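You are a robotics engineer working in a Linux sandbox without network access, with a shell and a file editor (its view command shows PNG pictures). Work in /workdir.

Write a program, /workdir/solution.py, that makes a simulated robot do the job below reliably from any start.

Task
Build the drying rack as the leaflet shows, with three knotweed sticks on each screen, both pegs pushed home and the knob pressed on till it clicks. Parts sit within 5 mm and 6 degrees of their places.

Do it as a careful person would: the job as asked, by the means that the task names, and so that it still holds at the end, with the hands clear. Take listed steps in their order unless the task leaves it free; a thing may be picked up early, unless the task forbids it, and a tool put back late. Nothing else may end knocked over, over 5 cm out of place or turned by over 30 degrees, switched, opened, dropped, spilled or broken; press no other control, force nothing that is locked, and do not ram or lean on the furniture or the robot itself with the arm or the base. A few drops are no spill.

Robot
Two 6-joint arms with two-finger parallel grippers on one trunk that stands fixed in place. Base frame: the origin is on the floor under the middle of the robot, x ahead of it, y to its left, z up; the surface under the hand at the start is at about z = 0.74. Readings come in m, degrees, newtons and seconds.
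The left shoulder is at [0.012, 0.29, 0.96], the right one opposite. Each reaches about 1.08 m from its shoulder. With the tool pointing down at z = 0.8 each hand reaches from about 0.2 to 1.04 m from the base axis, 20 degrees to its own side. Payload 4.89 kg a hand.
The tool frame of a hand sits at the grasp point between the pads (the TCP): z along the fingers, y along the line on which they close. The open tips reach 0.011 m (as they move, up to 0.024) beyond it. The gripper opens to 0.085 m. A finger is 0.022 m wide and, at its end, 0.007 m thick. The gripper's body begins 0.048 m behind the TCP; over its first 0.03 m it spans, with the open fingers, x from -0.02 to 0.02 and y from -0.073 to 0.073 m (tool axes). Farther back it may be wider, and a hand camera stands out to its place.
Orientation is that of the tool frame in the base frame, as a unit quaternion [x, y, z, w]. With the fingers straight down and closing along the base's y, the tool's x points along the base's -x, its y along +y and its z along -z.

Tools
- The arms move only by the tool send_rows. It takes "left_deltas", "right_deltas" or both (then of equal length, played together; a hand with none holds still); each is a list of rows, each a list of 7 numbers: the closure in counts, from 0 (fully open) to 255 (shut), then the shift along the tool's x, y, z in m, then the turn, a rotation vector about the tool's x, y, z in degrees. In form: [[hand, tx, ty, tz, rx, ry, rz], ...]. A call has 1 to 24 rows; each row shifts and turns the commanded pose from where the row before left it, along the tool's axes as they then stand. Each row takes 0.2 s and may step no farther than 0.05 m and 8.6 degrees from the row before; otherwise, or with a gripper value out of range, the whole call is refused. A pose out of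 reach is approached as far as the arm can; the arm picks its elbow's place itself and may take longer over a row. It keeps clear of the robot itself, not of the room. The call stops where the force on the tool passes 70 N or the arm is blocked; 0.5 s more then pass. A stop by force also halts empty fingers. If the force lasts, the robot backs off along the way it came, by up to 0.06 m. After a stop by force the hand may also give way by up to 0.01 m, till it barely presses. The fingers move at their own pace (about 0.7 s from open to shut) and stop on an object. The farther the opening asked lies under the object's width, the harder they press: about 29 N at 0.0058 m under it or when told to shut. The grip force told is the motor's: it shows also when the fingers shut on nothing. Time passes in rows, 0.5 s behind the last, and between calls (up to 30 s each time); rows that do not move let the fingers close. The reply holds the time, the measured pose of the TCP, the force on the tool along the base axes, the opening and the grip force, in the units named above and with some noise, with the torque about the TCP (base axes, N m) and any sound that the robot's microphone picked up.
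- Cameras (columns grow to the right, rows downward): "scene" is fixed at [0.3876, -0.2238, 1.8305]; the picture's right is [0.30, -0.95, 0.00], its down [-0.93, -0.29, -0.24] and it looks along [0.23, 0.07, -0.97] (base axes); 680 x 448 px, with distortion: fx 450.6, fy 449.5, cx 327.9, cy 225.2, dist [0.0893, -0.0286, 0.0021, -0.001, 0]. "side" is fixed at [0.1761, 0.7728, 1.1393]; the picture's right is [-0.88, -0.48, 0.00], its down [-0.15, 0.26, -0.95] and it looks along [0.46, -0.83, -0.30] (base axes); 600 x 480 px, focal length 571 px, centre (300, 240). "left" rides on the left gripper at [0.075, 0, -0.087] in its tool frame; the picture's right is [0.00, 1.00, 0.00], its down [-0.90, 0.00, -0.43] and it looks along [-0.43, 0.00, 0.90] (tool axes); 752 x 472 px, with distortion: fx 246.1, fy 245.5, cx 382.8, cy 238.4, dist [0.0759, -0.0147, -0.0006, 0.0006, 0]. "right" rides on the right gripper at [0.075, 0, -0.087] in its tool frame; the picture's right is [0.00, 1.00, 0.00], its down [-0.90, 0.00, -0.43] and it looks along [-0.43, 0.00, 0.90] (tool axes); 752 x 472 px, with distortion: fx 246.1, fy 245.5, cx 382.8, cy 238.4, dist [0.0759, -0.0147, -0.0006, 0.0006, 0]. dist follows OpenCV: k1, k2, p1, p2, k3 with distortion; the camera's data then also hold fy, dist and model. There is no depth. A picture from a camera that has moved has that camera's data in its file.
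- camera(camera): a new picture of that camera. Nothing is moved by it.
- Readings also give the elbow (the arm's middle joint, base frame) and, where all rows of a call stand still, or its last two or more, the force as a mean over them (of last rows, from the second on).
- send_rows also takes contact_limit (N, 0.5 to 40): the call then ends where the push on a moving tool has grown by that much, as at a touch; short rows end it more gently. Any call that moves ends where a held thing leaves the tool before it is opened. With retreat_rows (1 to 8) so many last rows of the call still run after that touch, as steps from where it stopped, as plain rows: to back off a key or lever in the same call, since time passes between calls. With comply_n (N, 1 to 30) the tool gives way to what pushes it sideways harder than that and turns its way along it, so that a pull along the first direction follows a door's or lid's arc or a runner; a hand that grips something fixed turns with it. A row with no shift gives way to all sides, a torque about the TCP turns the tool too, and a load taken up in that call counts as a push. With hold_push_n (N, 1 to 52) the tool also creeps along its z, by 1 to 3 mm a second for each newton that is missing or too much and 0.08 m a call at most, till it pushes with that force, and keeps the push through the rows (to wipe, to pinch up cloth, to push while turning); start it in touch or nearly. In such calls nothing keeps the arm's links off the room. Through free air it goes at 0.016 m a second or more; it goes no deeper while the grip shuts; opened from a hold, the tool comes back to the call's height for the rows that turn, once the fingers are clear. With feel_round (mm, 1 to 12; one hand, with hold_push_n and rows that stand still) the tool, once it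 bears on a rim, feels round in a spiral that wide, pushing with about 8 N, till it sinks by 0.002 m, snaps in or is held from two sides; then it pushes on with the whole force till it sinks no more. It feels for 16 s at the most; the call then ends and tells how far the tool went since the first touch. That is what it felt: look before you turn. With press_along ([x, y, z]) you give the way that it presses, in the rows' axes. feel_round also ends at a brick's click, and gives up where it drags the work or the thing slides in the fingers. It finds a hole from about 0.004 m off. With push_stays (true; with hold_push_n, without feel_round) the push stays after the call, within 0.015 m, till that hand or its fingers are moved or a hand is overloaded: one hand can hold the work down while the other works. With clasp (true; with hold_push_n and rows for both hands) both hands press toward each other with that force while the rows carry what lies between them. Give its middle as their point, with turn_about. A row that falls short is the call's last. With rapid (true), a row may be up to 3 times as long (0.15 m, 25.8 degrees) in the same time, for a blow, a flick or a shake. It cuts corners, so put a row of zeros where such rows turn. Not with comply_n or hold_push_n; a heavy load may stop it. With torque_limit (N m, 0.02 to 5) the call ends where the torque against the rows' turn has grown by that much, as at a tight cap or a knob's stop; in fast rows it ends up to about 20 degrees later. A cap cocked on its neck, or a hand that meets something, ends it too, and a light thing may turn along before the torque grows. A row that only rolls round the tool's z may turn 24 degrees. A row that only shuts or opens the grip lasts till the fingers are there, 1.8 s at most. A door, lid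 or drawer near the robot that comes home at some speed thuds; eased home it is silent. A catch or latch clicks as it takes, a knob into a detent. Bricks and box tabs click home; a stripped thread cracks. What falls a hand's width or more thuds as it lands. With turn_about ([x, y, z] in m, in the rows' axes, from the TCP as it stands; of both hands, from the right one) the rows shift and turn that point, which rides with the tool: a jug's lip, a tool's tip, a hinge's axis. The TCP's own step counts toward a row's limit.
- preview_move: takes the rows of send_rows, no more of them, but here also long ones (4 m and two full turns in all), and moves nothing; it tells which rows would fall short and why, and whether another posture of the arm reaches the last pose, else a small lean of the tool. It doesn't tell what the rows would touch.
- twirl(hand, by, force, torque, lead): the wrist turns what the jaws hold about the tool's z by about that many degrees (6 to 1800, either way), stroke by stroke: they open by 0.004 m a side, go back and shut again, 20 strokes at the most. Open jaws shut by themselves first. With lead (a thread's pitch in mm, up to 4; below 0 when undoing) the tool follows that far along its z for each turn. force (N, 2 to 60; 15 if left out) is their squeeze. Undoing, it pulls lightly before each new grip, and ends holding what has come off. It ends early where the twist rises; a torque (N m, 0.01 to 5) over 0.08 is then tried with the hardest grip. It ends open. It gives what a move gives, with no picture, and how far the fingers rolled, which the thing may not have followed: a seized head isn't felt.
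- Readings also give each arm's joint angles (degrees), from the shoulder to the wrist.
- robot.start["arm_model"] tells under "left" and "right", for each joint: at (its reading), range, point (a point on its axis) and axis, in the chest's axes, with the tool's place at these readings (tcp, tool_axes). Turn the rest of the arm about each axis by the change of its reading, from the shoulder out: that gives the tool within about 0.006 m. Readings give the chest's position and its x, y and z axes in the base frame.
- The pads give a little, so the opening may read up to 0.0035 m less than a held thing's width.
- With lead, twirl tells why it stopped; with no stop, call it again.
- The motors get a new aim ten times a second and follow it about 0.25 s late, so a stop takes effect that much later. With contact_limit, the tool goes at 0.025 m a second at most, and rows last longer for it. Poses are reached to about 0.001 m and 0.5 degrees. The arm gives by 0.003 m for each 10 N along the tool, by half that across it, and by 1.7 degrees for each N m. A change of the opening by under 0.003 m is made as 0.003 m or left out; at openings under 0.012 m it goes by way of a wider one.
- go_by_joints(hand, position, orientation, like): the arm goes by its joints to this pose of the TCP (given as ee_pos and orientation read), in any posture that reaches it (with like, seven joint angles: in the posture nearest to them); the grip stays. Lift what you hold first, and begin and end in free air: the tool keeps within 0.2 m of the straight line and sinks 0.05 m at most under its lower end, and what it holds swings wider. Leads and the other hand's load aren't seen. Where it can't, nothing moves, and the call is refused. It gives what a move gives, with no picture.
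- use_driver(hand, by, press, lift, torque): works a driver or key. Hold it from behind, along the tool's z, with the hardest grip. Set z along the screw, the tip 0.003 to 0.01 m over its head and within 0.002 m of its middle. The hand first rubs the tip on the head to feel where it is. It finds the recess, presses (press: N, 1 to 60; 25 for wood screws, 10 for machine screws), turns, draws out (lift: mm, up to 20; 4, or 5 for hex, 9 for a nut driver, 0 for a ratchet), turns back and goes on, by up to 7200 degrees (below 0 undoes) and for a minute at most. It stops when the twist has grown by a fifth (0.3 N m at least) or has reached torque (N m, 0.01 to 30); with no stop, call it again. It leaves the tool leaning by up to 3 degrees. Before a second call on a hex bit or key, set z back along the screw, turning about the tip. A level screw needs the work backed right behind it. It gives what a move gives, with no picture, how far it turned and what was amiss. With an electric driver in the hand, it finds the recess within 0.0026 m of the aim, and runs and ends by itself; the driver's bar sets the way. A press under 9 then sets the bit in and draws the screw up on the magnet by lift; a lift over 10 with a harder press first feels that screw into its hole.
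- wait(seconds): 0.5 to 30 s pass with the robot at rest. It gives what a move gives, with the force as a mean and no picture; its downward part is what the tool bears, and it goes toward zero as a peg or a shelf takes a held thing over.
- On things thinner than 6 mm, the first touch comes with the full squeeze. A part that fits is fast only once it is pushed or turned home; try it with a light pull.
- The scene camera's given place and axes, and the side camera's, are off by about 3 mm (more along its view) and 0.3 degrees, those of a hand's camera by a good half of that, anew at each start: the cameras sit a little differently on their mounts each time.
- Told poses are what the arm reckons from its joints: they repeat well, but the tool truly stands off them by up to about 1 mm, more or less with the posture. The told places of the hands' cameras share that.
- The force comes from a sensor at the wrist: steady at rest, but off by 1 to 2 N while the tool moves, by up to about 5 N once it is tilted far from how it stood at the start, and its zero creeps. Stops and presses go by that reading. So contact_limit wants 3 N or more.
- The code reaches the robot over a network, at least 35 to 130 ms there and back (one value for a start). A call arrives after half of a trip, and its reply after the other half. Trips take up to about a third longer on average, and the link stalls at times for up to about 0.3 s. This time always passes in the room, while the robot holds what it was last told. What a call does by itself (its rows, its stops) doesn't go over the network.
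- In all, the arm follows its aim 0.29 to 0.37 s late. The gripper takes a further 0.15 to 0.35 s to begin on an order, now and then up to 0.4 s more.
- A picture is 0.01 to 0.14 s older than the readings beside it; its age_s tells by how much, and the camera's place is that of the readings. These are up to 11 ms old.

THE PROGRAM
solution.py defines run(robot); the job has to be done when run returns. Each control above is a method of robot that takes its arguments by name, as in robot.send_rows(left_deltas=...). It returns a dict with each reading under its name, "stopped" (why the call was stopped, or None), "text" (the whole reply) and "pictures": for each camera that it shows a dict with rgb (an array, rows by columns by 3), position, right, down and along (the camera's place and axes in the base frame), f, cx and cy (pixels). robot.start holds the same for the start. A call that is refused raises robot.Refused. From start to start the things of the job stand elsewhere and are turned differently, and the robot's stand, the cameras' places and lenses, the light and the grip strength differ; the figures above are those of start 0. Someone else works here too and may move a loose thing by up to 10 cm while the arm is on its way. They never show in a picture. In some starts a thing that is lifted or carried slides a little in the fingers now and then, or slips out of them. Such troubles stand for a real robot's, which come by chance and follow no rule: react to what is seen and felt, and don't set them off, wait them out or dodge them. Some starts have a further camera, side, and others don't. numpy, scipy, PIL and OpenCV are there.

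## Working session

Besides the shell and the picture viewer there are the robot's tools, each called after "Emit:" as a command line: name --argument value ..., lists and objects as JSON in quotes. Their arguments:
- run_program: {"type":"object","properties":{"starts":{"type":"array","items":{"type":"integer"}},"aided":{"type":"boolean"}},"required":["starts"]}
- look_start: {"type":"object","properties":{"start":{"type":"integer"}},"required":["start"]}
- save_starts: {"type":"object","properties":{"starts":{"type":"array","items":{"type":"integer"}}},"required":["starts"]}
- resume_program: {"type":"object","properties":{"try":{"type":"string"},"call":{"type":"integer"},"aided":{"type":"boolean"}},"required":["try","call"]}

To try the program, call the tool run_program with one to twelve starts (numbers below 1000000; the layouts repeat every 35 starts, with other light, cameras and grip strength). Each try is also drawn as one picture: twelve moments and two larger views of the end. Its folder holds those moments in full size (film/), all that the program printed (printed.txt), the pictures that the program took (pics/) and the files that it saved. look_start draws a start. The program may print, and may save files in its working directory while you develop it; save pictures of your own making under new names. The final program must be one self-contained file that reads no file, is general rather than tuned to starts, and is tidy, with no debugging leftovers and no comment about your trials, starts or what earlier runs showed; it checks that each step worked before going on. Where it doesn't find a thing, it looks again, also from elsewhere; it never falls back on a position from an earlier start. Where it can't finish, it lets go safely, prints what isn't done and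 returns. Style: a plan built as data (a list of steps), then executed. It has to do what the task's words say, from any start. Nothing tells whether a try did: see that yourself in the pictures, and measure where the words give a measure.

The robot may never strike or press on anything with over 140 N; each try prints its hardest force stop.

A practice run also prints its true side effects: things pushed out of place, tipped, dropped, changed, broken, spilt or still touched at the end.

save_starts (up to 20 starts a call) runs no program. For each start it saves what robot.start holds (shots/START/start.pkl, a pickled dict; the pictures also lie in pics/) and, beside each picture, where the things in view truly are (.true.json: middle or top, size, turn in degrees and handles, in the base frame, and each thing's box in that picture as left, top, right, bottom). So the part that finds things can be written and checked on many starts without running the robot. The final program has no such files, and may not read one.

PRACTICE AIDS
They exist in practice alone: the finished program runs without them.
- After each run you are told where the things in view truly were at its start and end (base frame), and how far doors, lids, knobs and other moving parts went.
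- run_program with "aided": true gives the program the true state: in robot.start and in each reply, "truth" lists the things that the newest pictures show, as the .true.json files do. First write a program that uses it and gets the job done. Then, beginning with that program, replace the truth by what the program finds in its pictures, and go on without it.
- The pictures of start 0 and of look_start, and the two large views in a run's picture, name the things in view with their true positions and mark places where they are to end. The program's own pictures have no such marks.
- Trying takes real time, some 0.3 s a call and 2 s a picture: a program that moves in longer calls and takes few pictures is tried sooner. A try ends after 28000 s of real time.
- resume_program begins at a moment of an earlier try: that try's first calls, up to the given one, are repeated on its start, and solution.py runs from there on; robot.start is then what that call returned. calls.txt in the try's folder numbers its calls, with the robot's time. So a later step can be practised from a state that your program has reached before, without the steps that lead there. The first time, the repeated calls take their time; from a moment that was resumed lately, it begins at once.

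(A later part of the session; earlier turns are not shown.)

```bash
cd /workdir && cat src/d_find.py && cat work/f11.py
```

```text
# ---------------------------------------------------------------------------
# Finding things: colour maps seen from above propose poses, the edge fit tests them
# ---------------------------------------------------------------------------

CELL = 0.002
WORK_AREA = np.array([[0.20, -0.76], [1.10, 0.62]])


def around(point, reach):
    return point[:2] + [[-reach], [reach]]


def lying(shape, rotation=np.eye(4), on=(TABLE_Z + MAT_Z) / 2):
    """The pose in which a turned shape rests on a level, with its middle over the origin."""
    points = apply(rotation, np.vstack(shape.corners))
    middle = (points.min(0) + points.max(0)) / 2
    return pose((-middle[0], -middle[1], on - points[:, 2].min())) @ rotation


@dataclass(frozen=True)
class Rest:
    """A way to lie. The template matches `poses[0]` over `turns`; all poses are then tried there.

    A `fixed` rest has but one height; in a `fallen` one a thing lies only after a mishap.
    """
    poses: tuple
    turns: tuple = tuple(range(0, 180, 6))
    doubt: tuple = (3, 3, 4, 3, 3, 4)
    slices: tuple = ()
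    fixed: bool = False
    fallen: bool = False
    odds: float = 1.0

    def raised(self, rise):
        """The same on top of something, where it is less likely and may lie askew."""
        return replace(self, poses=tuple(shift(z=rise) @ T for T in self.poses), doubt=(4, 4, 6, 6, 6, 6), odds=0.7 * self.odds)


@dataclass(frozen=True, eq=False)
class Kind:
    """Things without a tint are pale and told apart by `bearing`: the way in which they lie from the base."""
    name: str
    shape: Shape
    tint: Tint | None
    rests: tuple
    count: int = 1
    bearing: float | None = None

    @property
    def cue(self):
        return saturation if self.tint else brightness


def turned(T, count):
    return tuple(turn(Z, 360 * k / count) @ T for k in range(count))


DARK_WOOD = Tint(0.30, 0.20, (30, 140))
PALE_WOOD = Tint(0.16, 0.25, (100, 300))
SQUARE = tuple(range(-16, 17, 2))
ALL_ROUND = tuple(range(0, 360, 12))
FLAT = (4, 4, 0.01, 0.01, 0.01, 2)

side_kind = Kind("side", SIDE, Tint(0.39, 0.42), (
    Rest(turned(pose((0, 0, MAT_Z + 0.026)), 2), doubt=(5, 5, 1, 0.7, 0.7, 4),
         slices=(0.785, 0.85, 0.91, 0.94), fixed=True),
    Rest(tuple(T for face in (-90, 90) for T in turned(lying(SIDE, turn(Y, face)), 2)), doubt=(6, 6, 4, 3, 3, 4), fallen=True)), 2)
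base_kind = Kind("base", BASE, DARK_WOOD, (Rest((lying(BASE, on=TABLE_Z),), doubt=(3, 3, 1, 0.5, 0.5, 4), fixed=True),))
rail_kind = Kind("rail", RAIL, DARK_WOOD, (Rest((lying(RAIL),)),))
screen_kind = Kind("screen", SCREEN, PALE_WOOD, (Rest(turned(lying(SCREEN) @ shift(y=-9), 4), tuple(range(0, 90, 5))),), 3)
stick_kind = Kind("stick", STICK, Tint(-0.10, 0.49), (Rest((lying(STICK),)),), 9)
knob_kind = Kind("knob", KNOB, Tint(0.9, 0.05, slack=0.2), (
    Rest(turned(shift(x=-6) @ lying(KNOB, turn(Y, 96)), 8), (0,), (2.5, 2.5, 3, 2, 2, 12)),
    Rest((pose((0, 0, MAT_Z + 0.012)),), (0,), (3, 3, 1, 1, 1, 1), fixed=True),
    Rest((lying(KNOB, turn(Y, 180)),), (0,), (3, 3, 4, 1, 1, 1), odds=0.8)))
holder_kind = Kind("knob holder", KNOB_HOLDER, PALE_WOOD, (
    Rest((lying(KNOB_HOLDER, on=MAT_Z),), tuple(range(0, 90, 10)), (2, 2, 0.5, 0.5, 0.5, 6), fixed=True),))
peg_kind = Kind("peg", PEG, Tint(0.15, 0.45, (70, 300)), (
    Rest((lying(PEG),), ALL_ROUND, (2, 2, 4, 4, 4, 8)),
    Rest(tuple(lying(PEG, turn(X, roll)) for roll in (90, -90, 180)), ALL_ROUND, (2, 2, 4, 4, 4, 8), odds=0.8)), 2)
leaflet_kind = Kind("leaflet", LEAFLET, None, (Rest((pose((0, 0, TABLE_Z)),), SQUARE, (3, 14, 1, 0.3, 1, 2)),), bearing=0)
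mat_kinds = [Kind("mat", shape, None, (Rest((lying(shape, on=TABLE_Z),), SQUARE, FLAT),), bearing=bearing)
             for shape, bearing in zip(MATS, (100, -100))]


def footprint(points_by_piece, size):
    mask = np.zeros((2 * size + 1,) * 2, np.uint8)
    for points in points_by_piece:
        cells = np.round(16 * (points[:, 1::-1] / CELL + size)).astype(np.int32)
        cv2.fillConvexPoly(mask, cv2.convexHull(cells), 255, cv2.LINE_8, 4)
    return mask > 0


def grown(mask, cells):
    disc = cv2.getStructuringElement(cv2.MORPH_ELLIPSE, (2 * cells + 1,) * 2)
    return cv2.dilate(mask.astype(np.uint8), disc) > 0


def templates(kind, rest, heading_degrees):
    """(height, kernel) pairs that weigh a thing's inside against a band around it."""
    pieces = [apply(turn(Z, heading_degrees) @ rest.poses[0], p) for p in kind.shape.corners]
    every = np.vstack(pieces)
    low, high = every[:, 2].min(), every[:, 2].max()
    size = int(np.abs(every[:, :2]).max() / CELL) + 10
    whole = footprint(pieces, size)
    if rest.slices:
        cuts = [(z, footprint([p for p in pieces if p[:, 2].min() <= z <= p[:, 2].max()], size)) for z in rest.slices]
        bands = [(z, cut, grown(whole, 4) & ~cut) for z, cut in cuts]
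    elif kind.tint:
        blur = int(0.3 * (high - low) / CELL)
        bands = [(0.3 * low + 0.7 * high, whole, grown(whole, blur + 4) & ~grown(whole, blur))]
    else:
        grounded = grown(footprint([every[every[:, 2] < MAT_Z + MM]], size), 6)
        bands = [(MAT_Z - 0.004, whole & grown(~whole, 3) & grounded, grown(whole, 3) & ~whole & grounded)]
    return [(z, (inside / inside.sum() - 0.85 * outside / outside.sum()).astype(np.float32) / len(bands))
            for z, inside, outside in bands]


class Finder:
    """Looks for things in a set of views, within an area; `tall` things hide what is behind them."""

    def __init__(self, views, tall=(), area=WORK_AREA):
        self.views, self.corner = views, area[0]
        self.nearness = {view: view.nearness(tall) for view in views}
        self.cells = np.stack(np.meshgrid(*(np.arange(*limits, CELL) for limits in area.T), indexing="ij"), -1)

    def sees(self, view, points):
        """The pixels of a grid of points, and which of them are in plain sight."""
        pixels, depths = view.project(points), (points - view.eye) @ view.T[:3, 2]
        return pixels, view.shows(pixels) & (view.sample(pixels, self.nearness[view]) * depths < 1)

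    def layer(self, tint, z):
        """How well the views agree on the tint (or, without one, on pale borders) at height z."""
        points = np.dstack([self.cells, np.full(self.cells.shape[:2], z)])
        total, weights = 0, 0.02
        for view in self.views:
            pixels, seen = self.sees(view, points)
            weight = seen * unit(view.eye - points)[..., 2] ** 2
            colours = view.sample(pixels)
            if tint:
                value = tint(colours)
            else:
                level = brightness(colours)
                value = np.tanh((level - cv2.GaussianBlur(level, (0, 0), 3)) / 0.03) * (saturation(colours) < 0.15)
            total, weights = total + weight * value, weights + weight
        return (total / weights).astype(np.float32)

    def taken(self, kind, known, z):
        """The cells at height z that belong to known things of much the same colour."""
        taken = np.zeros(self.cells.shape[:2], np.uint8)
        for shape, T in known if kind.tint else ():
            points = apply(T, np.vstack(shape.corners))
            alike = shape is kind.shape or not (shape.plain or {shape, kind.shape} & {STICK, KNOB})
            if alike and -0.03 < z - points[:, 2].min() and z - points[:, 2].max() < 0.005:
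                cells = (points[:, :2] - self.corner) / CELL
                cv2.fillConvexPoly(taken, cv2.convexHull(cells[:, ::-1].round().astype(np.int32)), 1)
        return taken

    def proposals(self, kind, rest, known):
        """Poses about the origin at which the rest's template matches, best first."""
        layer = lru_cache(maxsize=None)(lambda z: self.layer(kind.tint, z) * (1 - self.taken(kind, known, z)))
        scores = np.array([sum(cv2.filter2D(layer(round(z, 3)), -1, kernel, borderType=cv2.BORDER_CONSTANT)
                               for z, kernel in templates(kind, rest, angle)) for angle in rest.turns])
        best, angles = scores.max(0), scores.argmax(0)
        for T in (T for shape, T in known if shape is BASE and kind.bearing is not None):
            best *= unit(self.cells - T[:2, 3]) @ turn(Z, kind.bearing)[:2, 0] > 0.6
        for _ in range(kind.count + 5):
            cell = np.unravel_index(best.argmax(), best.shape)
            if best[cell] < 0.12:
                return
            T = pose((*self.cells[cell], 0)) @ turn(Z, rest.turns[angles[cell]])
            yield best[cell], T, rest
            best[np.abs(self.cells - self.cells[cell]).max(-1) < 0.012] = 0
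            best[kind.shape.box_distance(apply(inv(T @ rest.poses[0]), np.dstack(
                [self.cells, np.full(best.shape, apply(rest.poses[0], kind.shape.middle)[2])]))) < 0] = 0

    def find(self, kind, rests, known, count, refuted=()):
        """Up to `count` well-supported fits that clash neither with `known` nor with each other.

        It takes more to be believed at the `refuted` places, where a close look has shown no such thing,
        and in front of a known thing of the same kind, which shows the same colour.
        """
        proposals = sorted((p for rest in rests for p in self.proposals(kind, rest, known)), key=lambda p: -p[0])
        shape, found = kind.shape, []
        alike = [(other, T) for other, T in known if other is shape]
        tested = []  # dev
        for score, T, rest in proposals:
            if len(found) >= count and score < 0.75 * min(s for s, _ in found):
                break
            views = self.clearest(shape, T @ rest.poses[0])
            best = likeliest(judge(kind, T @ lie, views, known, rest.doubt) for lie in rest.poses)
            backed = np.mean([np.isfinite(view.reach(apply(best.T, shape.sketch), alike)) for view in views])
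            refusals = sum(np.linalg.norm(apply(best.T, shape.middle) - place) < shape.radius / 2 for place in refuted)
            best.colour *= rest.odds * (1 - backed ** 2) * 0.6 ** refusals
            tested.append((round(float(score), 2), round(best.edges, 2), round(best.colour, 2), best.T[:3, 3].round(3)))  # dev
            if best.believed:
                found.append((score, settled(kind, best, views, known) if kind.tint else best))
        self.tested = tested  # dev
        return distinct(shape, [best for _, best in found], known)[:count]

    def clearest(self, shape, T):
        """The three views that show most of a placed shape, and from nearest."""
        points = apply(T, shape.sketch)
        scores = [self.sees(view, points[None])[1].mean() / np.linalg.norm(points.mean(0) - view.eye) for view in self.views]
        return [self.views[k] for k in np.argsort(scores)[::-1][:3]]


def judge(kind, start, views, others, doubt, frame=None):
    """Fits a thing's edges, and measures how well its colour stands out there."""
    result = fit([(kind.shape, start)], views, others, doubt, frame, kind.cue)
    own, around = (np.vstack(c) for c in zip(*(view.patches(kind.shape, result.T, others) for view in views)))
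    if len(own) and kind.tint:
        result.colour = float(kind.tint(own).mean() - kind.tint(around).sum() / (len(around) + 1))
    elif len(own):
        result.colour = float(np.mean(saturation(own) < 0.15))
    return result


def likeliest(fits):
    """The fit with most evidence; one that comes later must be clearly better."""
    return reduce(lambda best, other: other if other.evidence > best.evidence + 0.06 * abs(best.evidence) else best, fits)


def plausible(shape, T, others):
    """Whether a thing neither lies inside another nor floats."""
    apart_from_all = all(other.plain or gap(shape, T, other, U) > -3 * MM for other, U in others)
    return apart_from_all and any(gap(shape, T, other, U) < 0.015 for other, U in others)


def distinct(shape, fits, known):
    """Those of the fits that can be true together, best first."""
    kept = []
    for best in sorted(fits, key=lambda result: -result.merit):
        if shape.plain or plausible(shape, best.T, [*known, *((shape, other.T) for other in kept)]):
            kept.append(best)
    return kept


def settled(kind, free, views, others):
    """The same thing at rest on what lies under it, unless the freely fitted pose suits the pictures clearly better."""
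    shape = kind.shape
    rest, lie = max(((rest, lie) for rest in kind.rests for lie in rest.poses), key=lambda pair: pair[1][2, :3] @ free.T[2, :3])
    upright = Rotation.align_vectors([Z], [free.T[:3, :3] @ lie[2, :3]])[0].as_matrix() @ free.T[:3, :3]
    middle = apply(free.T, shape.middle)
    sight = middle - views[0].eye

    def as_seen(T):
        """The pose with the turn and the height of T that lies on the line of sight."""
        moved = middle + sight * (apply(T, shape.middle)[2] - middle[2]) / min(sight[2], -0.02)
        return pose(moved - T[:3, :3] @ shape.middle, T[:3, :3])

    flat = pose(apply(lie, shape.middle) - upright @ shape.middle, upright)
    guesses = [shift(z=-4.5) @ flat, shift(z=4.5) @ flat] + [free.T] * bool(apart(flat, free.T)[1] > 6)
    starts, results = [], []
    for T in [flat] if rest.fixed else guesses:
        for _ in () if rest.fixed else range(2):
            T = resting(shape, as_seen(T), others, apart(flat, T)[1] < 0.5)
        if all(max(apart(T, earlier)) > 0.7 for earlier in starts):
            starts.append(T)
            results.append(fit([(shape, as_seen(T))], views, others, (1.5, 1.5, 0.3, 0.3, 0.3, 1.5), cue=kind.cue))
    best = max(results, key=lambda result: result.edges)
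    sunk = any(gap(shape, free.T, other, T) < -2 * MM for other, T in others if other is TABLE or other in MATS)
    return Fit(best.T, best.edges, best.count, free.colour) if sunk or best.edges > free.edges - 0.05 else free
# f11.py RUN first last : replay review+discover on the survey pictures in that call range
exec(open('/workdir/work/dev.py').read())
note=lambda *a:print(*a) if a[0] in ('found','rack','in place?') or a[0]=='near' and a[1] or a[:2]==('refit','base') else None
run,a,b=sys.argv[1],int(sys.argv[2]),int(sys.argv[3])
A=records(run); cs=[c for c in sorted(A) if a<=c<=b]
job=Job(FakeRobot(pickle.load(open(f'/workdir/runs/{run}/state_0.pkl','rb'))['start'])); set_state(job,A[cs[-1]]); job.surveys+=1
V=[rview(A[c]) for c in cs]; print(cs,'missing',[k.name for k in job.missing(SURVEYED)])
t=time.process_time(); job.review(V); print('review %.0f'%(time.process_time()-t),[k.name for k in job.missing(SURVEYED)])
t=time.process_time(); job.discover(V); print('discover %.0f'%(time.process_time()-t),[k.name for k in job.missing(SURVEYED)])
```

```bash
cd /workdir && cat src/i_look.py
```

```text
# ---------------------------------------------------------------------------
# Getting about and looking
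# ---------------------------------------------------------------------------

DOWN = turn(Y, 180)
PARKING = {"left": pose((0.36, 0.62, 1.10)) @ DOWN, "right": pose((0.36, -0.70, 1.10)) @ DOWN}
STATIONS = {"left": ((0.44, 0.32), (0.74, 0.32), (0.70, 0.03)),
            "right": ((0.42, -0.60), (0.74, -0.58), (0.76, -0.26), (0.44, -0.18))}
STATION_CHANGES = (((0, 0, 0), 0), ((0.07, 0.08, 0.03), 60), ((-0.05, -0.07, -0.02), -60))
RACK_SHIFTS = sorted(itertools.product(range(-90, 91, 30), repeat=2), key=np.linalg.norm)
UNSEEN = (TABLE, pose((0, 0, 1.0)))
SURVEYED = (side_kind, base_kind, leaflet_kind, *mat_kinds, rail_kind, screen_kind, stick_kind, knob_kind, holder_kind, peg_kind)
NEEDED = (base_kind, leaflet_kind, *HANDLING)


class Scout:
    """Moves the arms through free air and keeps the picture of the world up to date."""

    def __init__(self, robot):
        self.arms = [Arm(robot, name) for name in ("left", "right")]
        self.world = World()
        self.surveys = 0
        self.stale = True
        self.refuted = {kind: [] for kind in SURVEYED}

    def travel(self, arm, goal):
        for other in self.arms:
            if other is not arm:
                self.park(other)
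        self.go(arm, goal)

    def park(self, arm):
        if apart(arm.T, PARKING[arm.name])[0] > 20:
            self.go(arm, PARKING[arm.name])

    def go(self, arm, goal):
        obstacles = self.world.placed(arm.load) + ([] if self.surveys else [UNSEEN])
        safer, any_way = itertools.tee(itertools.islice(routes(arm, goal, obstacles), 12))
        safer = (path for path in safer if self.world.keeps_over_table(
            [apply(T @ arm.in_hand, arm.load.kind.shape.middle) for T in (arm.T, *path)]))
        path = next(filter(arm.can_follow, itertools.chain(safer if arm.load else (), any_way)), None)
        if path is None:
            raise Setback("no free way was found")
        stopped = arm.move(*path, stride=45)
        if stopped:
            self.stale = True
            raise Setback(f"stopped on the way ({stopped})")

    def lose(self, thing):
        self.world.things.remove(thing)
        self.stale = True

    def missing(self, kinds):
        return [kind for kind in kinds if self.world.count(kind) < kind.count]

    def survey(self):
        """Looks over the whole table, each time from other places, and brings the world up to date."""
        offset, swing = STATION_CHANGES[self.surveys % len(STATION_CHANGES)]
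        views = []
        for arm in self.arms:
            own, spots = [], list(STATIONS[arm.name])
            if self.world.built() and arm is self.arms[-1]:
                spots.append(self.world.built()["base"].middle[:2] - 0.7 * np.array(offset[:2]))
            for x, y in spots:
                station = pose(np.add((x, y, 1.08), offset)) @ turn(Z, swing) @ DOWN
                if not self.surveys or room(arm, [station], FULL_OPENING, self.world.placed()) > 0:
                    with suppress(Setback):
                        self.travel(arm, station)
                        arm.grip(FULL_OPENING)
                        own.append(arm.look())
            if arm.mount is None and own:
                arm.mount = calibrated_mount(own)
                for view in own:
                    view.T = view.T @ inv(CAMERA_MOUNT) @ arm.mount
            views += own
        self.surveys += 1
        if not views:
            raise Setback("no hand can look over the table")
        self.review(views)
        self.discover(views)
        self.stale = False

    def review(self, views):
        """Refits the rack and the loose parts, and forgets those that are no longer there."""
        world, finder = self.world, Finder(views, self.world.tall())
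        if world.built() and not self.find_rack(finder.clearest(*world.built()["base"].placed)) and len(world.built()) == 1:
            self.lose(world.built()["base"])
        for thing in list(world.things):
            if thing.kind in HANDLING and thing in world.loose(thing.kind):
                result = self.locate(thing, finder.clearest(*thing.placed))
                if not result.believed and result.count > 30:
                    self.lose(thing)

    def discover(self, views):
        """Searches for what is missing; after the first survey also where a dropped part may have got to."""
        world = self.world
        for kind in self.missing(SURVEYED):
            wanted, strayed = kind.count - world.count(kind), self.surveys > 1 and kind in HANDLING
            found = self.search(views, kind, [rest for rest in kind.rests if not rest.fallen], WORK_AREA)
            if strayed and sum(result.clear for result in found) < wanted:
                found += self.search(views, kind, [rest for rest in kind.rests if rest.fallen], WORK_AREA)
                for rise, area in world.ledges():
                    found += self.search(views, kind, [rest.raised(rise) for rest in kind.rests if not rest.fixed], area)
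                found += self.search_places(views, kind)
            for result in distinct(kind.shape, found, world.placed())[:wanted]:
                note("found", kind.name, brief(result))  # dev
                world.add(Thing(kind, result.T, strayed=strayed))

    def search(self, views, kind, rests, area, *ignored):
        wanted = kind.count - self.world.count(kind) if not ignored else 1
        finder = Finder(views, self.world.tall(*ignored), area)
        return finder.find(kind, rests, self.world.placed(*ignored), wanted, self.refuted[kind])

    def search_places(self, views, kind):
        """Clear sightings of parts in places of the rack that were taken to be empty."""
        world, finder = self.world, Finder(views, self.world.tall())
        for step in PLAN:
            if step.kind is kind and step.name not in world.built() and set(step.hosts) <= set(world.built()):
                T = world.target(step)
                result = judge(kind, T, finder.clearest(kind.shape, T), world.placed(), 0.4 * np.array(step.leeway), T)
                note("in place?", step.name, brief(result, T))  # dev
                if result.clear:
                    yield result

    def face(self, thing):
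        """Brings the nearer hand's camera before a thing; gives that arm."""
        arm = min(self.arms, key=lambda arm: np.linalg.norm(arm.chain.points[0] - thing.middle))
        self.travel(arm, vantage(self.world, arm, thing))
        return arm

    def inspect(self, thing):
        self.sight_loose(thing, [self.face(thing).look()])

    def refit(self, thing, views, doubt, frame=None, start=None):
        others = self.world.placed(thing, *(arm.load for arm in self.arms))
        result = judge(thing.kind, thing.T if start is None else start, views, others, doubt, frame)
        note("refit", thing.name or thing.kind.name, brief(result, thing.T))  # dev
        return result

    def locate(self, thing, views):
        """Refits a loose thing; it may be the other way round, or have been moved to somewhere near."""
        kind, middle = thing.kind, pose(thing.middle)
        result = likeliest([self.refit(thing, views, (2.5, 2.5, 2, 1.5, 1.5, 3)),
                            self.refit(thing, views, (8, 8, 6 if thing.raised else 2, 3, 3, 8)),
                            self.refit(thing, views, (5, 5, 2, 1.5, 1.5, 3), start=middle @ HALF_TURN @ inv(middle) @ thing.T)])
        if result.count > 30 and not result.clear or thing.strayed or len(thing.tried) > 1:
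            rests = [rest.raised(thing.rise) if thing.raised else rest for rest in kind.rests if rest.fallen == thing.toppled]
            near = self.search(views, kind, rests, around(thing.middle, 0.2), thing)
            note("near", [brief(found) for found in near])  # dev
            result = likeliest([result, *near])
        if result.believed:
            if apart(result.T, thing.T)[1] > 90 and kind in (stick_kind, rail_kind):
                result.T = result.T @ HALF_TURN
            for double in self.world.loose(kind):
                if double is not thing and double.near(result.T):
                    self.lose(double)
            thing.seen_at(settled(kind, result, views, self.world.placed(thing)).T)
            note("settled", brief(Fit(thing.T), result.T))  # dev
        return result

    def sight_loose(self, thing, views):
        if not self.locate(thing, views).believed:
            self.refuted[thing.kind].append(thing.middle)
            self.lose(thing)
            raise Setback(f"the {thing.kind.name} is not where it was")

    def find_rack(self, views, *ignored):
        """Fits the rack's frame as one body standing on the table, and searches round about if it shows poorly.

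        Tells whether it is where the world now has it, as far as the views show.
        """
        world, base = self.world, self.world.built()["base"]
        frame = [base, *(thing for thing in world.built().values() if thing.kind in (side_kind, rail_kind))]
        others, plain = world.placed(*frame, *ignored), 0.33 if frame[1:] else 0.45
        world.move_rack(level(base.T))

        def fitted(offset, doubt):
            return fit([(thing.kind.shape, shift(*offset) @ thing.T) for thing in frame], views, others, doubt)

        best = fitted((0, 0), (2, 2, 0.4, 0.1, 0.1, 1))
        note("rack", brief(best, base.T))  # dev
        if best.count < 50:
            return True
        for offset in RACK_SHIFTS if best.edges < plain else ():
            other = fitted(offset, (8, 8, 0.4, 0.1, 0.1, 4))
            if other.edges > max(best.edges + 0.1, 0.36) and other.count > 90:
                best = other
                note("rack search", brief(best, base.T))  # dev
            if best.edges > 0.5:
                break
        if best.edges > 0.25:
            world.move_rack(level(best.T))
        return best.edges > 0.25 or best.count < 100

    def sight_rack(self, view, hosts, *ignored):
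        """Refits the rack as a whole, then the parts that are to take the next one."""
        if not self.find_rack([view], *ignored):
            self.stale = True
            raise Setback("the rack is not where it was")
        built = self.world.built()
        for host in (built[name] for name in hosts if name != "base"):
            result = self.refit(host, [view], HANDLING[host.kind].play, host.T)
            if result.believed:
                host.T = result.T

    def sight_hole(self, view, step):
        """Shifts a step's host till its hole is where the view shows it."""
        host, target = self.world.built()[step.hosts[0]], self.world.target(step)
        hole = fit([(step.hole, target)], [view], [], (1.5, 1.5, 0.01, 0.01, 0.01, 0.01), target, darkness)
        note("hole", brief(hole, target))  # dev
        if hole.edges > 0.45:
            host.T = hole.T @ inv(target) @ host.T

    def sight_load(self, arm, view, doubt):
        """Finds how the part sits in the fingers: it can swing between the pads, and slide the way its weight pulls."""
        thing = arm.load
        thing.T = arm.T @ arm.in_hand
        pads = arm.T @ shift(z=tip_depth(arm.opening) - 8) @ turn(Y, heading(-arm.T[2, [2, 0]]))
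        across = thing.kind.shape.radius / MM / 25
        result = likeliest(self.refit(thing, [view], (min(loose, across), 0.3, loose, 0.3, loose, 0.3), pads)
                           for loose in (doubt, 2.5, 7))
        if result.believed:
            note("load", (twist_between(arm.T @ arm.in_hand, result.T) / np.repeat([MM, np.radians(1)], 3)).round(1), round(result.edges, 2))  # dev
            thing.T, arm.in_hand = result.T, inv(arm.T) @ result.T
        view.blockers.append(thing.placed)
```

```bash
cd /workdir && cat src/j_job.py && cat src/f_plan.py
```

```text
# ---------------------------------------------------------------------------
# Carrying out the plan
# ---------------------------------------------------------------------------

SQUEEZE = 6.5
ATTEMPTS = 10
PULL = 12
NUDGES = ((0, 0), (0, 0), (1.5, 0), (-1.5, 0), (0, 1.5), (0, -1.5), (3, 0), (-3, 0))
HEAD_AND_TENON = 25.2
KNOB_TOP = 27.4
PRESS_FORCES = (25, 40, 50)


class Job(Scout):
    def __init__(self, robot):
        super().__init__(robot)
        self.refused = robot.Refused
        self.carrying = None
        self.setbacks = Counter()
        self.actions = {"make room round": self.make_room, "fit": self.fit,
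                        "push home": self.push_home, "press on": self.press_on}

    def undone(self, plan):
        built = self.world.built()
        return [step for step in plan if step.name not in built or step.action not in built[step.name].done]

    def carry_out(self, plan):
        """Always works on the first step that is not done, so one that comes undone is done again."""
        while self.undone(plan):
            step = self.undone(plan)[0]
            checkpoint(self, step)  # dev
            try:
                self.catch_up(step)
                self.actions[step.action](step)
            except (Setback, self.refused) as setback:
                print(f"{step}: {setback}")
                note("SETBACK", step, setback)  # dev
                self.setbacks[step] += 1
                self.stale |= self.setbacks[step] % 3 == 0
                self.safely(self.back_off)
                if self.setbacks[step] == ATTEMPTS:
                    return

    def safely(self, action, *arguments):
        try:
            action(*arguments)
        except (Setback, self.refused) as setback:
            print(setback)
            note("UNSAFE", setback)  # dev

    def finish(self):
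        for release in (self.put_back, self.put_back, self.put_down):
            self.safely(release)
            self.safely(self.back_off)
        for arm in self.arms:
            self.safely(self.park, arm)

    def catch_up(self, step):
        """Looks round till nothing is missing; a small part that stays hidden may wait till its turn."""
        self.put_back()
        wanted = step.action == "fit" and not self.world.loose(step.kind)
        for _ in STATION_CHANGES if self.stale or wanted else ():
            self.survey()
            if not self.missing(NEEDED):
                break
        if "base" not in self.world.built() or step.action == "fit" and not self.world.loose(step.kind):
            raise Setback(f"no {step.kind.name if self.world.built() else 'base'} was found")

    def back_off(self):
        """Withdraws a hand that has stopped at its work, and gives up a part that has left its fingers."""
        for arm in self.arms:
            if arm.load and not arm.holds():
                self.lose(arm.load)
                arm.load = self.carrying = None
            if arm.load:
                arm.move(*arm.way_back, contact_limit=PULL)
            elif arm.depth:
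                arm.move(arm.T @ shift(z=-arm.depth))
            arm.way_back, arm.depth = [], 0

    # Taking a part and setting it down

    def make_room(self, step):
        """Lays elsewhere the parts that would be hard to take once the rack stands."""
        bare, finished = self.world.foreseen([]), self.world.foreseen(PLAN)
        for kind, last in {later.kind: later for later in PLAN if later.action == "fit"}.items():
            for thing in self.world.loose(kind) if kind is not side_kind else ():
                if hemmed_in(finished, self.arms, thing):
                    self.inspect(thing)
                    if hemmed_in(finished, self.arms, thing) and not hemmed_in(bare, self.arms, thing):
                        self.relay(last, thing)
        self.world.built()[step.name].done.add(step.action)

    def relay(self, step, thing):
        choice = thing.kind is not side_kind and choose_relay(self.world, self.arms, step, thing)
        note("relay", thing.kind.name, choice and choice.step.place[:2, 3])  # dev
        if choice:
            self.set_in(self.take(choice))
            thing.tried.clear()
            self.sight_loose(thing, [choice.arm.look()])

    def fit(self, step):
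        """A part that has dropped into its place only needs to be checked."""
        for thing in self.world.loose(step.kind):
            if thing.fills(self.world.target(step)) and not thing.misfit:
                return self.check(step, thing, self.face(thing))
        choice = self.take(self.pick(step))
        self.set_in(choice)
        return self.check(step, choice.thing, choice.arm)

    def pick(self, step):
        """A way to do the step: with a part that lies on something, else with one that has given least trouble."""
        things = self.world.loose(step.kind)
        things = [thing for thing in things if thing.raised or self.world.in_rack(thing)] or things
        if all(len(thing.tried) >= 4 for thing in things) and len(things[0].tried) == 4:
            self.relay(step, things[0])
        groups = ([thing for thing in things if len(thing.tried) == count] for count in range(2 * ATTEMPTS))
        choice = next(filter(None, (choose(self.world, self.arms, step, group) for group in groups if group)), None)
        for thing, remedy in itertools.product(things, (self.inspect, partial(self.relay, step))):
            if choice is None:
                remedy(thing)
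                choice = choose(self.world, self.arms, step, [thing])
        if choice is None:
            self.stale = True
            raise Setback(f"no {step.kind.name} can be taken and set in")
        return choice

    def take(self, choice):
        thing, arm, width = choice.thing, choice.arm, choice.grasp.width
        thing.tried.append(choice)
        arm.grip(choice.opening)
        views = []
        for _ in range(2):
            self.travel(arm, choice.taking @ shift(z=-HOVER))
            views.append(arm.look())
            self.sight_loose(thing, views)
            if thing.raised and len(views) == 1:
                self.travel(arm, vantage(self.world, arm, thing))
                views.append(arm.look())
                self.sight_loose(thing, views)
            if pick_room(self.world, thing, arm, choice.taking, choice.opening) < NO_ROOM:
                raise Setback(f"the fingers have no room at the {thing.kind.name}")
            if max(apart(arm.T, choice.taking @ shift(z=-HOVER))) < 5:
                break
        arm.advance(choice.taking)
        arm.grip(width - SQUEEZE)
        if abs(arm.opening - width) > 3.5:
            arm.grip(choice.opening)
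            raise Setback(f"the {thing.kind.name} was not gripped")
        arm.load, arm.in_hand, arm.held_at = thing, inv(choice.grasp.hold), arm.opening
        choice.origin, thing.misfit = Thing(thing.kind, arm.T @ arm.in_hand), False
        self.carrying = choice
        return choice

    def set_in(self, choice):
        """Brings the part to its seat, trying a little aside where it is blocked, and lets it go."""
        step, arm, world = choice.step, choice.arm, self.world
        rest = rest_of(choice.way(world)[1:], arm.T) if arm.depth else []
        if not (rest and self.seat(choice, rest)):
            if arm.depth and not arm.way_back:
                self.withdraw(arm, *way_off(world, step, arm))
                self.sight_load(arm, arm.look(), 1.2)
                choice.seat = best_seat(world, choice)
            for nudge in NUDGES:
                self.line_up(choice)
                poses = aside(choice.way(world)[1:], *nudge)
                if not arm.move(poses[0], contact_limit=step.push) and self.seat(choice, poses):
                    break
            else:
                self.stale = True
                raise Setback(f"the {step.kind.name} does not go in")
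        self.let_go(arm, step.way_out)

    def withdraw(self, arm, *poses):
        arm.move(*poses)
        arm.way_back, arm.depth = [], 0

    def line_up(self, choice):
        """Brings the part right before its place, looking at both; from afar again if either turns out to have shifted."""
        step, arm, world = choice.step, choice.arm, self.world
        near = bool(arm.way_back)
        for _ in range(6):
            outer, inner, *_ = choice.way(world)
            if near:
                poses, limit = [*arm.way_back[:-2], inner], PULL if arm.way_back else step.push
                arm.way_back, arm.depth = [outer], step.way_out
                if arm.move(*poses, contact_limit=limit):
                    raise Setback(f"the {step.kind.name} has met something")
            else:
                self.withdraw(arm, *arm.way_back)
                self.travel(arm, outer)
            view = arm.look()
            self.sight_load(arm, view, 0.5)
            if step.hosts:
                self.sight_rack(view, step.hosts, choice.thing)
            if step.hole:
                self.sight_hole(view, step)
            choice.seat = best_seat(world, choice)
            on_way = bool(rest_of(choice.way(world), arm.T))
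            if near and on_way:
                return
            near = on_way
        raise Setback(f"the {step.kind.name} cannot be lined up")

    def seat(self, choice, poses):
        """Moves gently through the poses, slowest where the part enters; tells whether it got to the last."""
        step, arm = choice.step, choice.arm
        mouth = between(poses[0], poses[1], min(1, 14 / max(apart(*poses[:2])[0], 1)))
        arm.move(*swept(poses[0], mouth, stride=2.1)[1:], *poses[1:], contact_limit=step.push)
        note("seated", (twist_between(poses[-1], arm.T) * 1000).round(1))  # dev
        short = apart(arm.T, poses[-1])[0]
        outer, inner, *further, _ = choice.way(self.world)
        arm.way_back = [*(T for T in further[::-1] if apart(T, poses[-1])[0] > short), inner, outer]
        arm.depth = step.way_out
        return short < step.short

    def let_go(self, arm, way_out):
        arm.load.T, opening = arm.T @ arm.in_hand, self.carrying.grasp.width + HANDLING[arm.load.kind].release
        arm.load = self.carrying = None
        arm.grip(opening)
        self.withdraw(arm, arm.T @ shift(z=-way_out))

    def put_back(self):
        if self.carrying:
            self.set_in(choose_return(self.world, self.carrying))

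    def put_down(self):
        """The last resort for a part in hand: straight down onto whatever is there."""
        if self.carrying:
            arm = self.carrying.arm
            arm.move(pose((0, 0, TABLE_Z - arm.T[2, 3])) @ arm.T, contact_limit=4)
            self.let_go(arm, HOVER)

    def check(self, step, thing, arm):
        """Looks whether the part is in its place, if need be from a second side; only then is the step done."""
        base, views = self.world.built()["base"], []
        for last in (False, True):
            before, view = base.T, arm.look()
            self.sight_rack(view, step.hosts, thing)
            for earlier in views:
                earlier.T = base.T @ inv(before) @ earlier.T
            views.append(view)
            thing.T = target = self.world.target(step)
            result = likeliest(self.refit(thing, views, share * np.array(step.leeway), target) for share in (0.4, 1.2))
            error = twist_between(target, result.T) / np.repeat([MM, np.radians(1)], 3)
            note("check", step, result.believed, error.round(1))  # dev
            if result.believed and (np.abs(error) < step.leeway).all():
                thing.name, thing.place = step.name, step.place
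                thing.done.add(step.action)
                return
            if not last:
                self.travel(arm, vantage(self.world, arm, thing))
        thing.T = result.T
        thing.come_loose()
        if not result.believed:
            self.lose(thing)
        raise Setback(f"the {step.kind.name} is not in its place")

    # Making parts fast

    def come_to(self, step, holds, opening):
        """Brings an empty hand to the first possible of the `holds`, given in the frame of the step's place."""
        thing = self.world.built()[step.name]
        arm, hold = choose_approach(self.world, self.arms, self.world.target(step), holds, opening, thing)
        arm.grip(opening)
        self.travel(arm, self.world.target(step) @ hold @ shift(z=-HOVER))
        self.sight_rack(arm.look(), step.hosts)
        return thing, arm, self.world.target(step) @ hold

    def push_home(self, step):
        """Pinches the peg's head against the tenon, so that the push does not rack the sides."""
        holds = [Grasp((-2.6, 0, 5.3 + 0.36 * corner(lean)), side, lean, HEAD_AND_TENON).hold
                 for lean in (0, 12, -12, 24, -24) for side in (90, -90)]
        peg, arm, goal = self.come_to(step, holds, 74)
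        arm.advance(goal)
        arm.grip(HEAD_AND_TENON - SQUEEZE)
        pinched = arm.opening
        note("pinched", pinched)  # dev
        arm.grip(50)
        self.back_off()
        if abs(pinched - HEAD_AND_TENON) > 1.5:
            if self.setbacks[step] % 2 or pinched < HEAD_AND_TENON:
                peg.come_loose()
            raise Setback("the peg has not gone home")
        self.check(step, peg, arm)

    def press_on(self, step):
        """Presses the knob with the shut fingertips, harder each time, till it clicks."""
        holds = [Grasp((0, 0, KNOB_TOP + corner(lean)), side, lean, 0).hold
                 for lean in (0, 12, -12) for side in (90, -90, 45, -45, 135, -135, 0, 180)]
        knob, arm, goal = self.come_to(step, holds, 0)
        arm.depth = HOVER
        arm.move(goal @ shift(z=-15), goal @ shift(z=2), contact_limit=5)
        for force in PRESS_FORCES:
            arm.send([np.zeros(6)] * 12, hold_push_n=force)
            clicked = any(either.clicks for either in self.arms)
            if clicked:
                break
        self.back_off()
        arm.move(goal @ shift(z=-HOVER))
        arm.grip(50)
        if not clicked:
            raise Setback("the knob has not clicked")
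        self.check(step, knob, arm)


def run(robot):
    job = Job(robot)
    restore(job)  # dev
    job.carry_out(PLAN)
    job.finish()
    undone = job.undone(PLAN)
    print("Not done: " + "; ".join(map(str, undone)) if undone else "The drying rack is built.")


# ---------------------------------------------------------------------------
# The plan: how each kind of part is held, and the steps of the leaflet
# ---------------------------------------------------------------------------

SAME = (np.eye(4),)
EITHER_WAY = (np.eye(4), HALF_TURN)


@dataclass(frozen=True, eq=False)
class Grasp:
    """From above, with the fingertips at `tips` in the part's frame, and `width` between the pads, in millimetres.

    The hand's camera points to `camera`; the hand leans that way by `lean`, and then goes on by `depth`.
    For a part that lies on its side, "above" is rolled about the part's x by `roll`.
    """
    tips: tuple
    camera: float
    lean: float
    width: float
    depth: float = 0.0
    roll: float = 0.0

    @cached_property
    def hold(self):
        """The tool's pose in the part's frame."""
        direction = turn(X, self.roll) @ turn(Z, self.camera) @ turn(Y, self.lean) @ turn(X, 180)
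        return shift(*self.tips) @ direction @ shift(z=self.depth - tip_depth(self.width))


def corner(lean):
    """How far a leaning pad's corner hangs below the middle of its tip."""
    return 11 * abs(np.sin(np.radians(lean)))


@dataclass(frozen=True, eq=False)
class Handling:
    """Lengths in millimetres. All lists have their likeliest entry first.

    slack:   how much wider than the part the fingers may come to it
    release: how much wider they open to let go
    grasps:  groups of equally good grasps; the last ones are for a part that has fallen over or into a corner
    spins:   turns that leave the part looking the same, to choose from when taking it
    play:    how far it may stand off its place in the rack, along and about its own axes
    """
    slack: tuple
    release: float
    grasps: list
    spins: tuple
    play: tuple


SIGNS = (1, -1)
HANDLING = {
    side_kind: Handling(
        (22, 12), 14,
        [[Grasp((0, 0, 145 + corner(lean)), 90 * way, lean * way * side, 10) for way in SIGNS for side in SIGNS[:1 + (lean > 0)]]
         for lean in (0, 12, 24)]
        + [[Grasp((face * (corner(90 - lean) - bite), 0, 151), 90 - 90 * way, lean * way * face, 24) for way in SIGNS for face in SIGNS]
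           for bite in (8, 3.5) for lean in (55, 45, 65)],
        SAME, (0.5, 0.5, 0.3, 0.15, 0.4, 0.3)),
    screen_kind: Handling(
        (16, 6), 9,
        [[Grasp((0, -63 - corner(90 - lean), 3 + corner(lean)), camera, lean, 16)]
         for camera, lean in ((90, -30), (90, -18), (-90, 15), (90, -4), (-90, 3), (-90, 30))],
        SAME, (1, 1, 0.3, 0.2, 0.2, 0.6)),
    stick_kind: Handling(
        (14, 8, 4), 4,
        [[Grasp((along, 0, -depth - 0.3 * corner(lean)), 0, lean, 16)] for depth in (4, 2.5)
         for along, lean in ((15, 0), (2, 0), (36, 0), (-20, 0), (12, -12), (0, 15), (12, -25), (0, 28))],
        tuple(turn(X, roll) @ end for roll in (0, 8, -8) for end in EITHER_WAY), (2, 0.7, 0.5, 0.1, 0.5, 0.5)),
    rail_kind: Handling(
        (16, 8), 10,
        [[Grasp((along, 0, height + corner(lean)), 0, lean, 44)]
         for lean, height in ((0, 2.5), (0, 6), (15, 2.5), (-15, 2.5)) for along in (0, 25, -25)],
        EITHER_WAY, (1.5, 0.8, 0.3, 0.2, 0.2, 0.5)),
    peg_kind: Handling(
        (15, 7), 8,
        [[Grasp((along, 0, height + corner(lean)), camera, lean, 13)] for height in (-1.7, 9) for camera, lean in (
            (180, 10), (180, 0), (180, -12), (180, 25), (0, 0), (0, 15), (0, -15), (180, -25), (0, 28), (0, -28))
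         for along in (-8, -3)]
        + [[Grasp((along, 2.4 * face, height), 90 * way, lean * way * face, width) for way in SIGNS for face in SIGNS]
           for along, height, lean, width in ((-7.6, 7.5, 45, 15.2), (5.5, 4, 135, 41.4))]
        + [[Grasp((-7.6, 0, 5.5), 90 + 90 * way, lean * way * end, 13) for way in SIGNS for end in SIGNS] for lean in (42, 56)]
        + [[Grasp((-7.6, face * (4.5 - corner(lean)), 4.9), 90 + 90 * way, lean * way, 17.5, roll=90 * face)
            for way in SIGNS for face in SIGNS] for lean in (0, 20, -20, 38, -38)],
        SAME, (1, 0.5, 0.3, 1, 1, 2)),
    knob_kind: Handling(
        (16, 7), 10,
        [[Grasp((0, 0, 18), 0, lean, 27.6, depth)]
         for depth in (6, 0) for lean in (15, 0, -15, -82, -68, -52, 48, -96, -38, 36, 60, -135)],
        tuple(turn(Z, angle) for angle in (180, 0, 168, 192, 90, -90, 45, -45, 135, -135)), (0.5, 0.5, 1, 1, 1, 0.1)),
}


@dataclass(frozen=True, eq=False)
class Step:
    """An action on the part `name`, whose `place` is given in the rack's frame; the `hosts` take that part.

    way_in:  offsets from its seat through which the part comes; it is looked at in the first two
    seats:   offsets from its place at which it may be let go, best first
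    way_out: how far the hand then backs off, in millimetres
    push:    the newtons with which it may be pushed in
    short:   the millimetres by which it may stop short of its seat
    leeway:  how far from its place it may be seen afterwards, along and about its own axes
    hole:    the dark opening that takes it, if that shows on the way in
    """
    action: str
    name: str
    kind: Kind
    place: np.ndarray
    hosts: tuple = ()
    way_in: tuple = ()
    seats: tuple = SAME
    way_out: float = 45
    push: float = 6
    short: float = 3
    leeway: tuple = (3.5, 3.5, 3.5, 4, 4, 4)
    hole: Shape | None = None

    def __str__(self):
        return f"{self.action} the {self.name}"


STICK_SEATS = tuple(shift(0, aside, drop) @ turn(X, roll) @ end for drop, aside, roll in (
    (1.5, 0, 0), (3.5, 0, 0), (3, 0, 12), (3, 0, -12), (5, 0, 0), (5, 0, 13), (5, 0, -13), (5.5, 3, 0), (5.5, -3, 0),
    (8, 3, 0), (8, -3, 0), (8, 0, 14), (8, 0, -14)) for end in EITHER_WAY)
KNOB_SEATS = tuple(turn(Z, side * angle) for angle in (90, 65, 115, 40, 140, 15, 165) for side in (1, -1))


def leaflet_steps():
    """The rack's frame: origin on top of the base, x along it, front towards -y."""
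    ends = {"first": np.eye(4), "second": HALF_TURN}
    sides = tuple(f"{end} side" for end in ends)
    steps = [Step("make room round", "base", base_kind, np.eye(4))]
    steps += [Step("fit", f"{end} side", side_kind, T @ shift(-SLOT_X), ("base",), (shift(z=55), shift(z=30)))
              for end, T in ends.items()]
    for level, height in zip(("bottom", "middle", "top"), RUNNER_TOPS):
        screen = Step("fit", f"{level} screen", screen_kind, shift(0, 0.6, height), sides,
                      (shift(0, -140, 8), shift(0, -118, 6), shift(0, -3, 4)), (shift(z=0.5),))
        steps.append(screen)
        for notch, y in (("front", -NOTCH_PITCH), ("middle", 0), ("back", NOTCH_PITCH)):
            steps.append(Step("fit", f"{notch} stick of the {screen.name}", stick_kind, screen.place @ shift(0, y, 12),
                              (screen.name,), (shift(z=155 - height), shift(z=20)), STICK_SEATS, max(45, 135 - height),
                              leeway=(3.5, 3, 2.5, 4, 2.5, 4)))
    steps.append(Step("fit", "rail", rail_kind, shift(z=SIDE_HEIGHT), sides, (shift(z=60), shift(z=36)), EITHER_WAY))
    for end, T in ends.items():
        home, side = T @ shift(-SLOT_X - 5, 0, SIDE_HEIGHT + 15.9), (f"{end} side",)
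        steps.append(Step("fit", f"{end} peg", peg_kind, home @ shift(x=-10), side, (shift(-23, 0, 12), shift(x=-9)),
                          (shift(z=0.9),), push=3.5, leeway=(6, 3, 3, 8, 8, 12)))
        steps.append(Step("push home", f"{end} peg", peg_kind, home, side))
    knob = "knob", knob_kind, shift(z=SIDE_HEIGHT + 12), ("rail",)
    steps.append(Step("fit", *knob, (shift(z=35), shift(z=15)), KNOB_SEATS, push=4, short=6.5,
                      leeway=(3, 3, 9, 10, 10, 10), hole=RAIL_HOLE))
    return steps + [Step("press on", *knob)]


PLAN = leaflet_steps()
```

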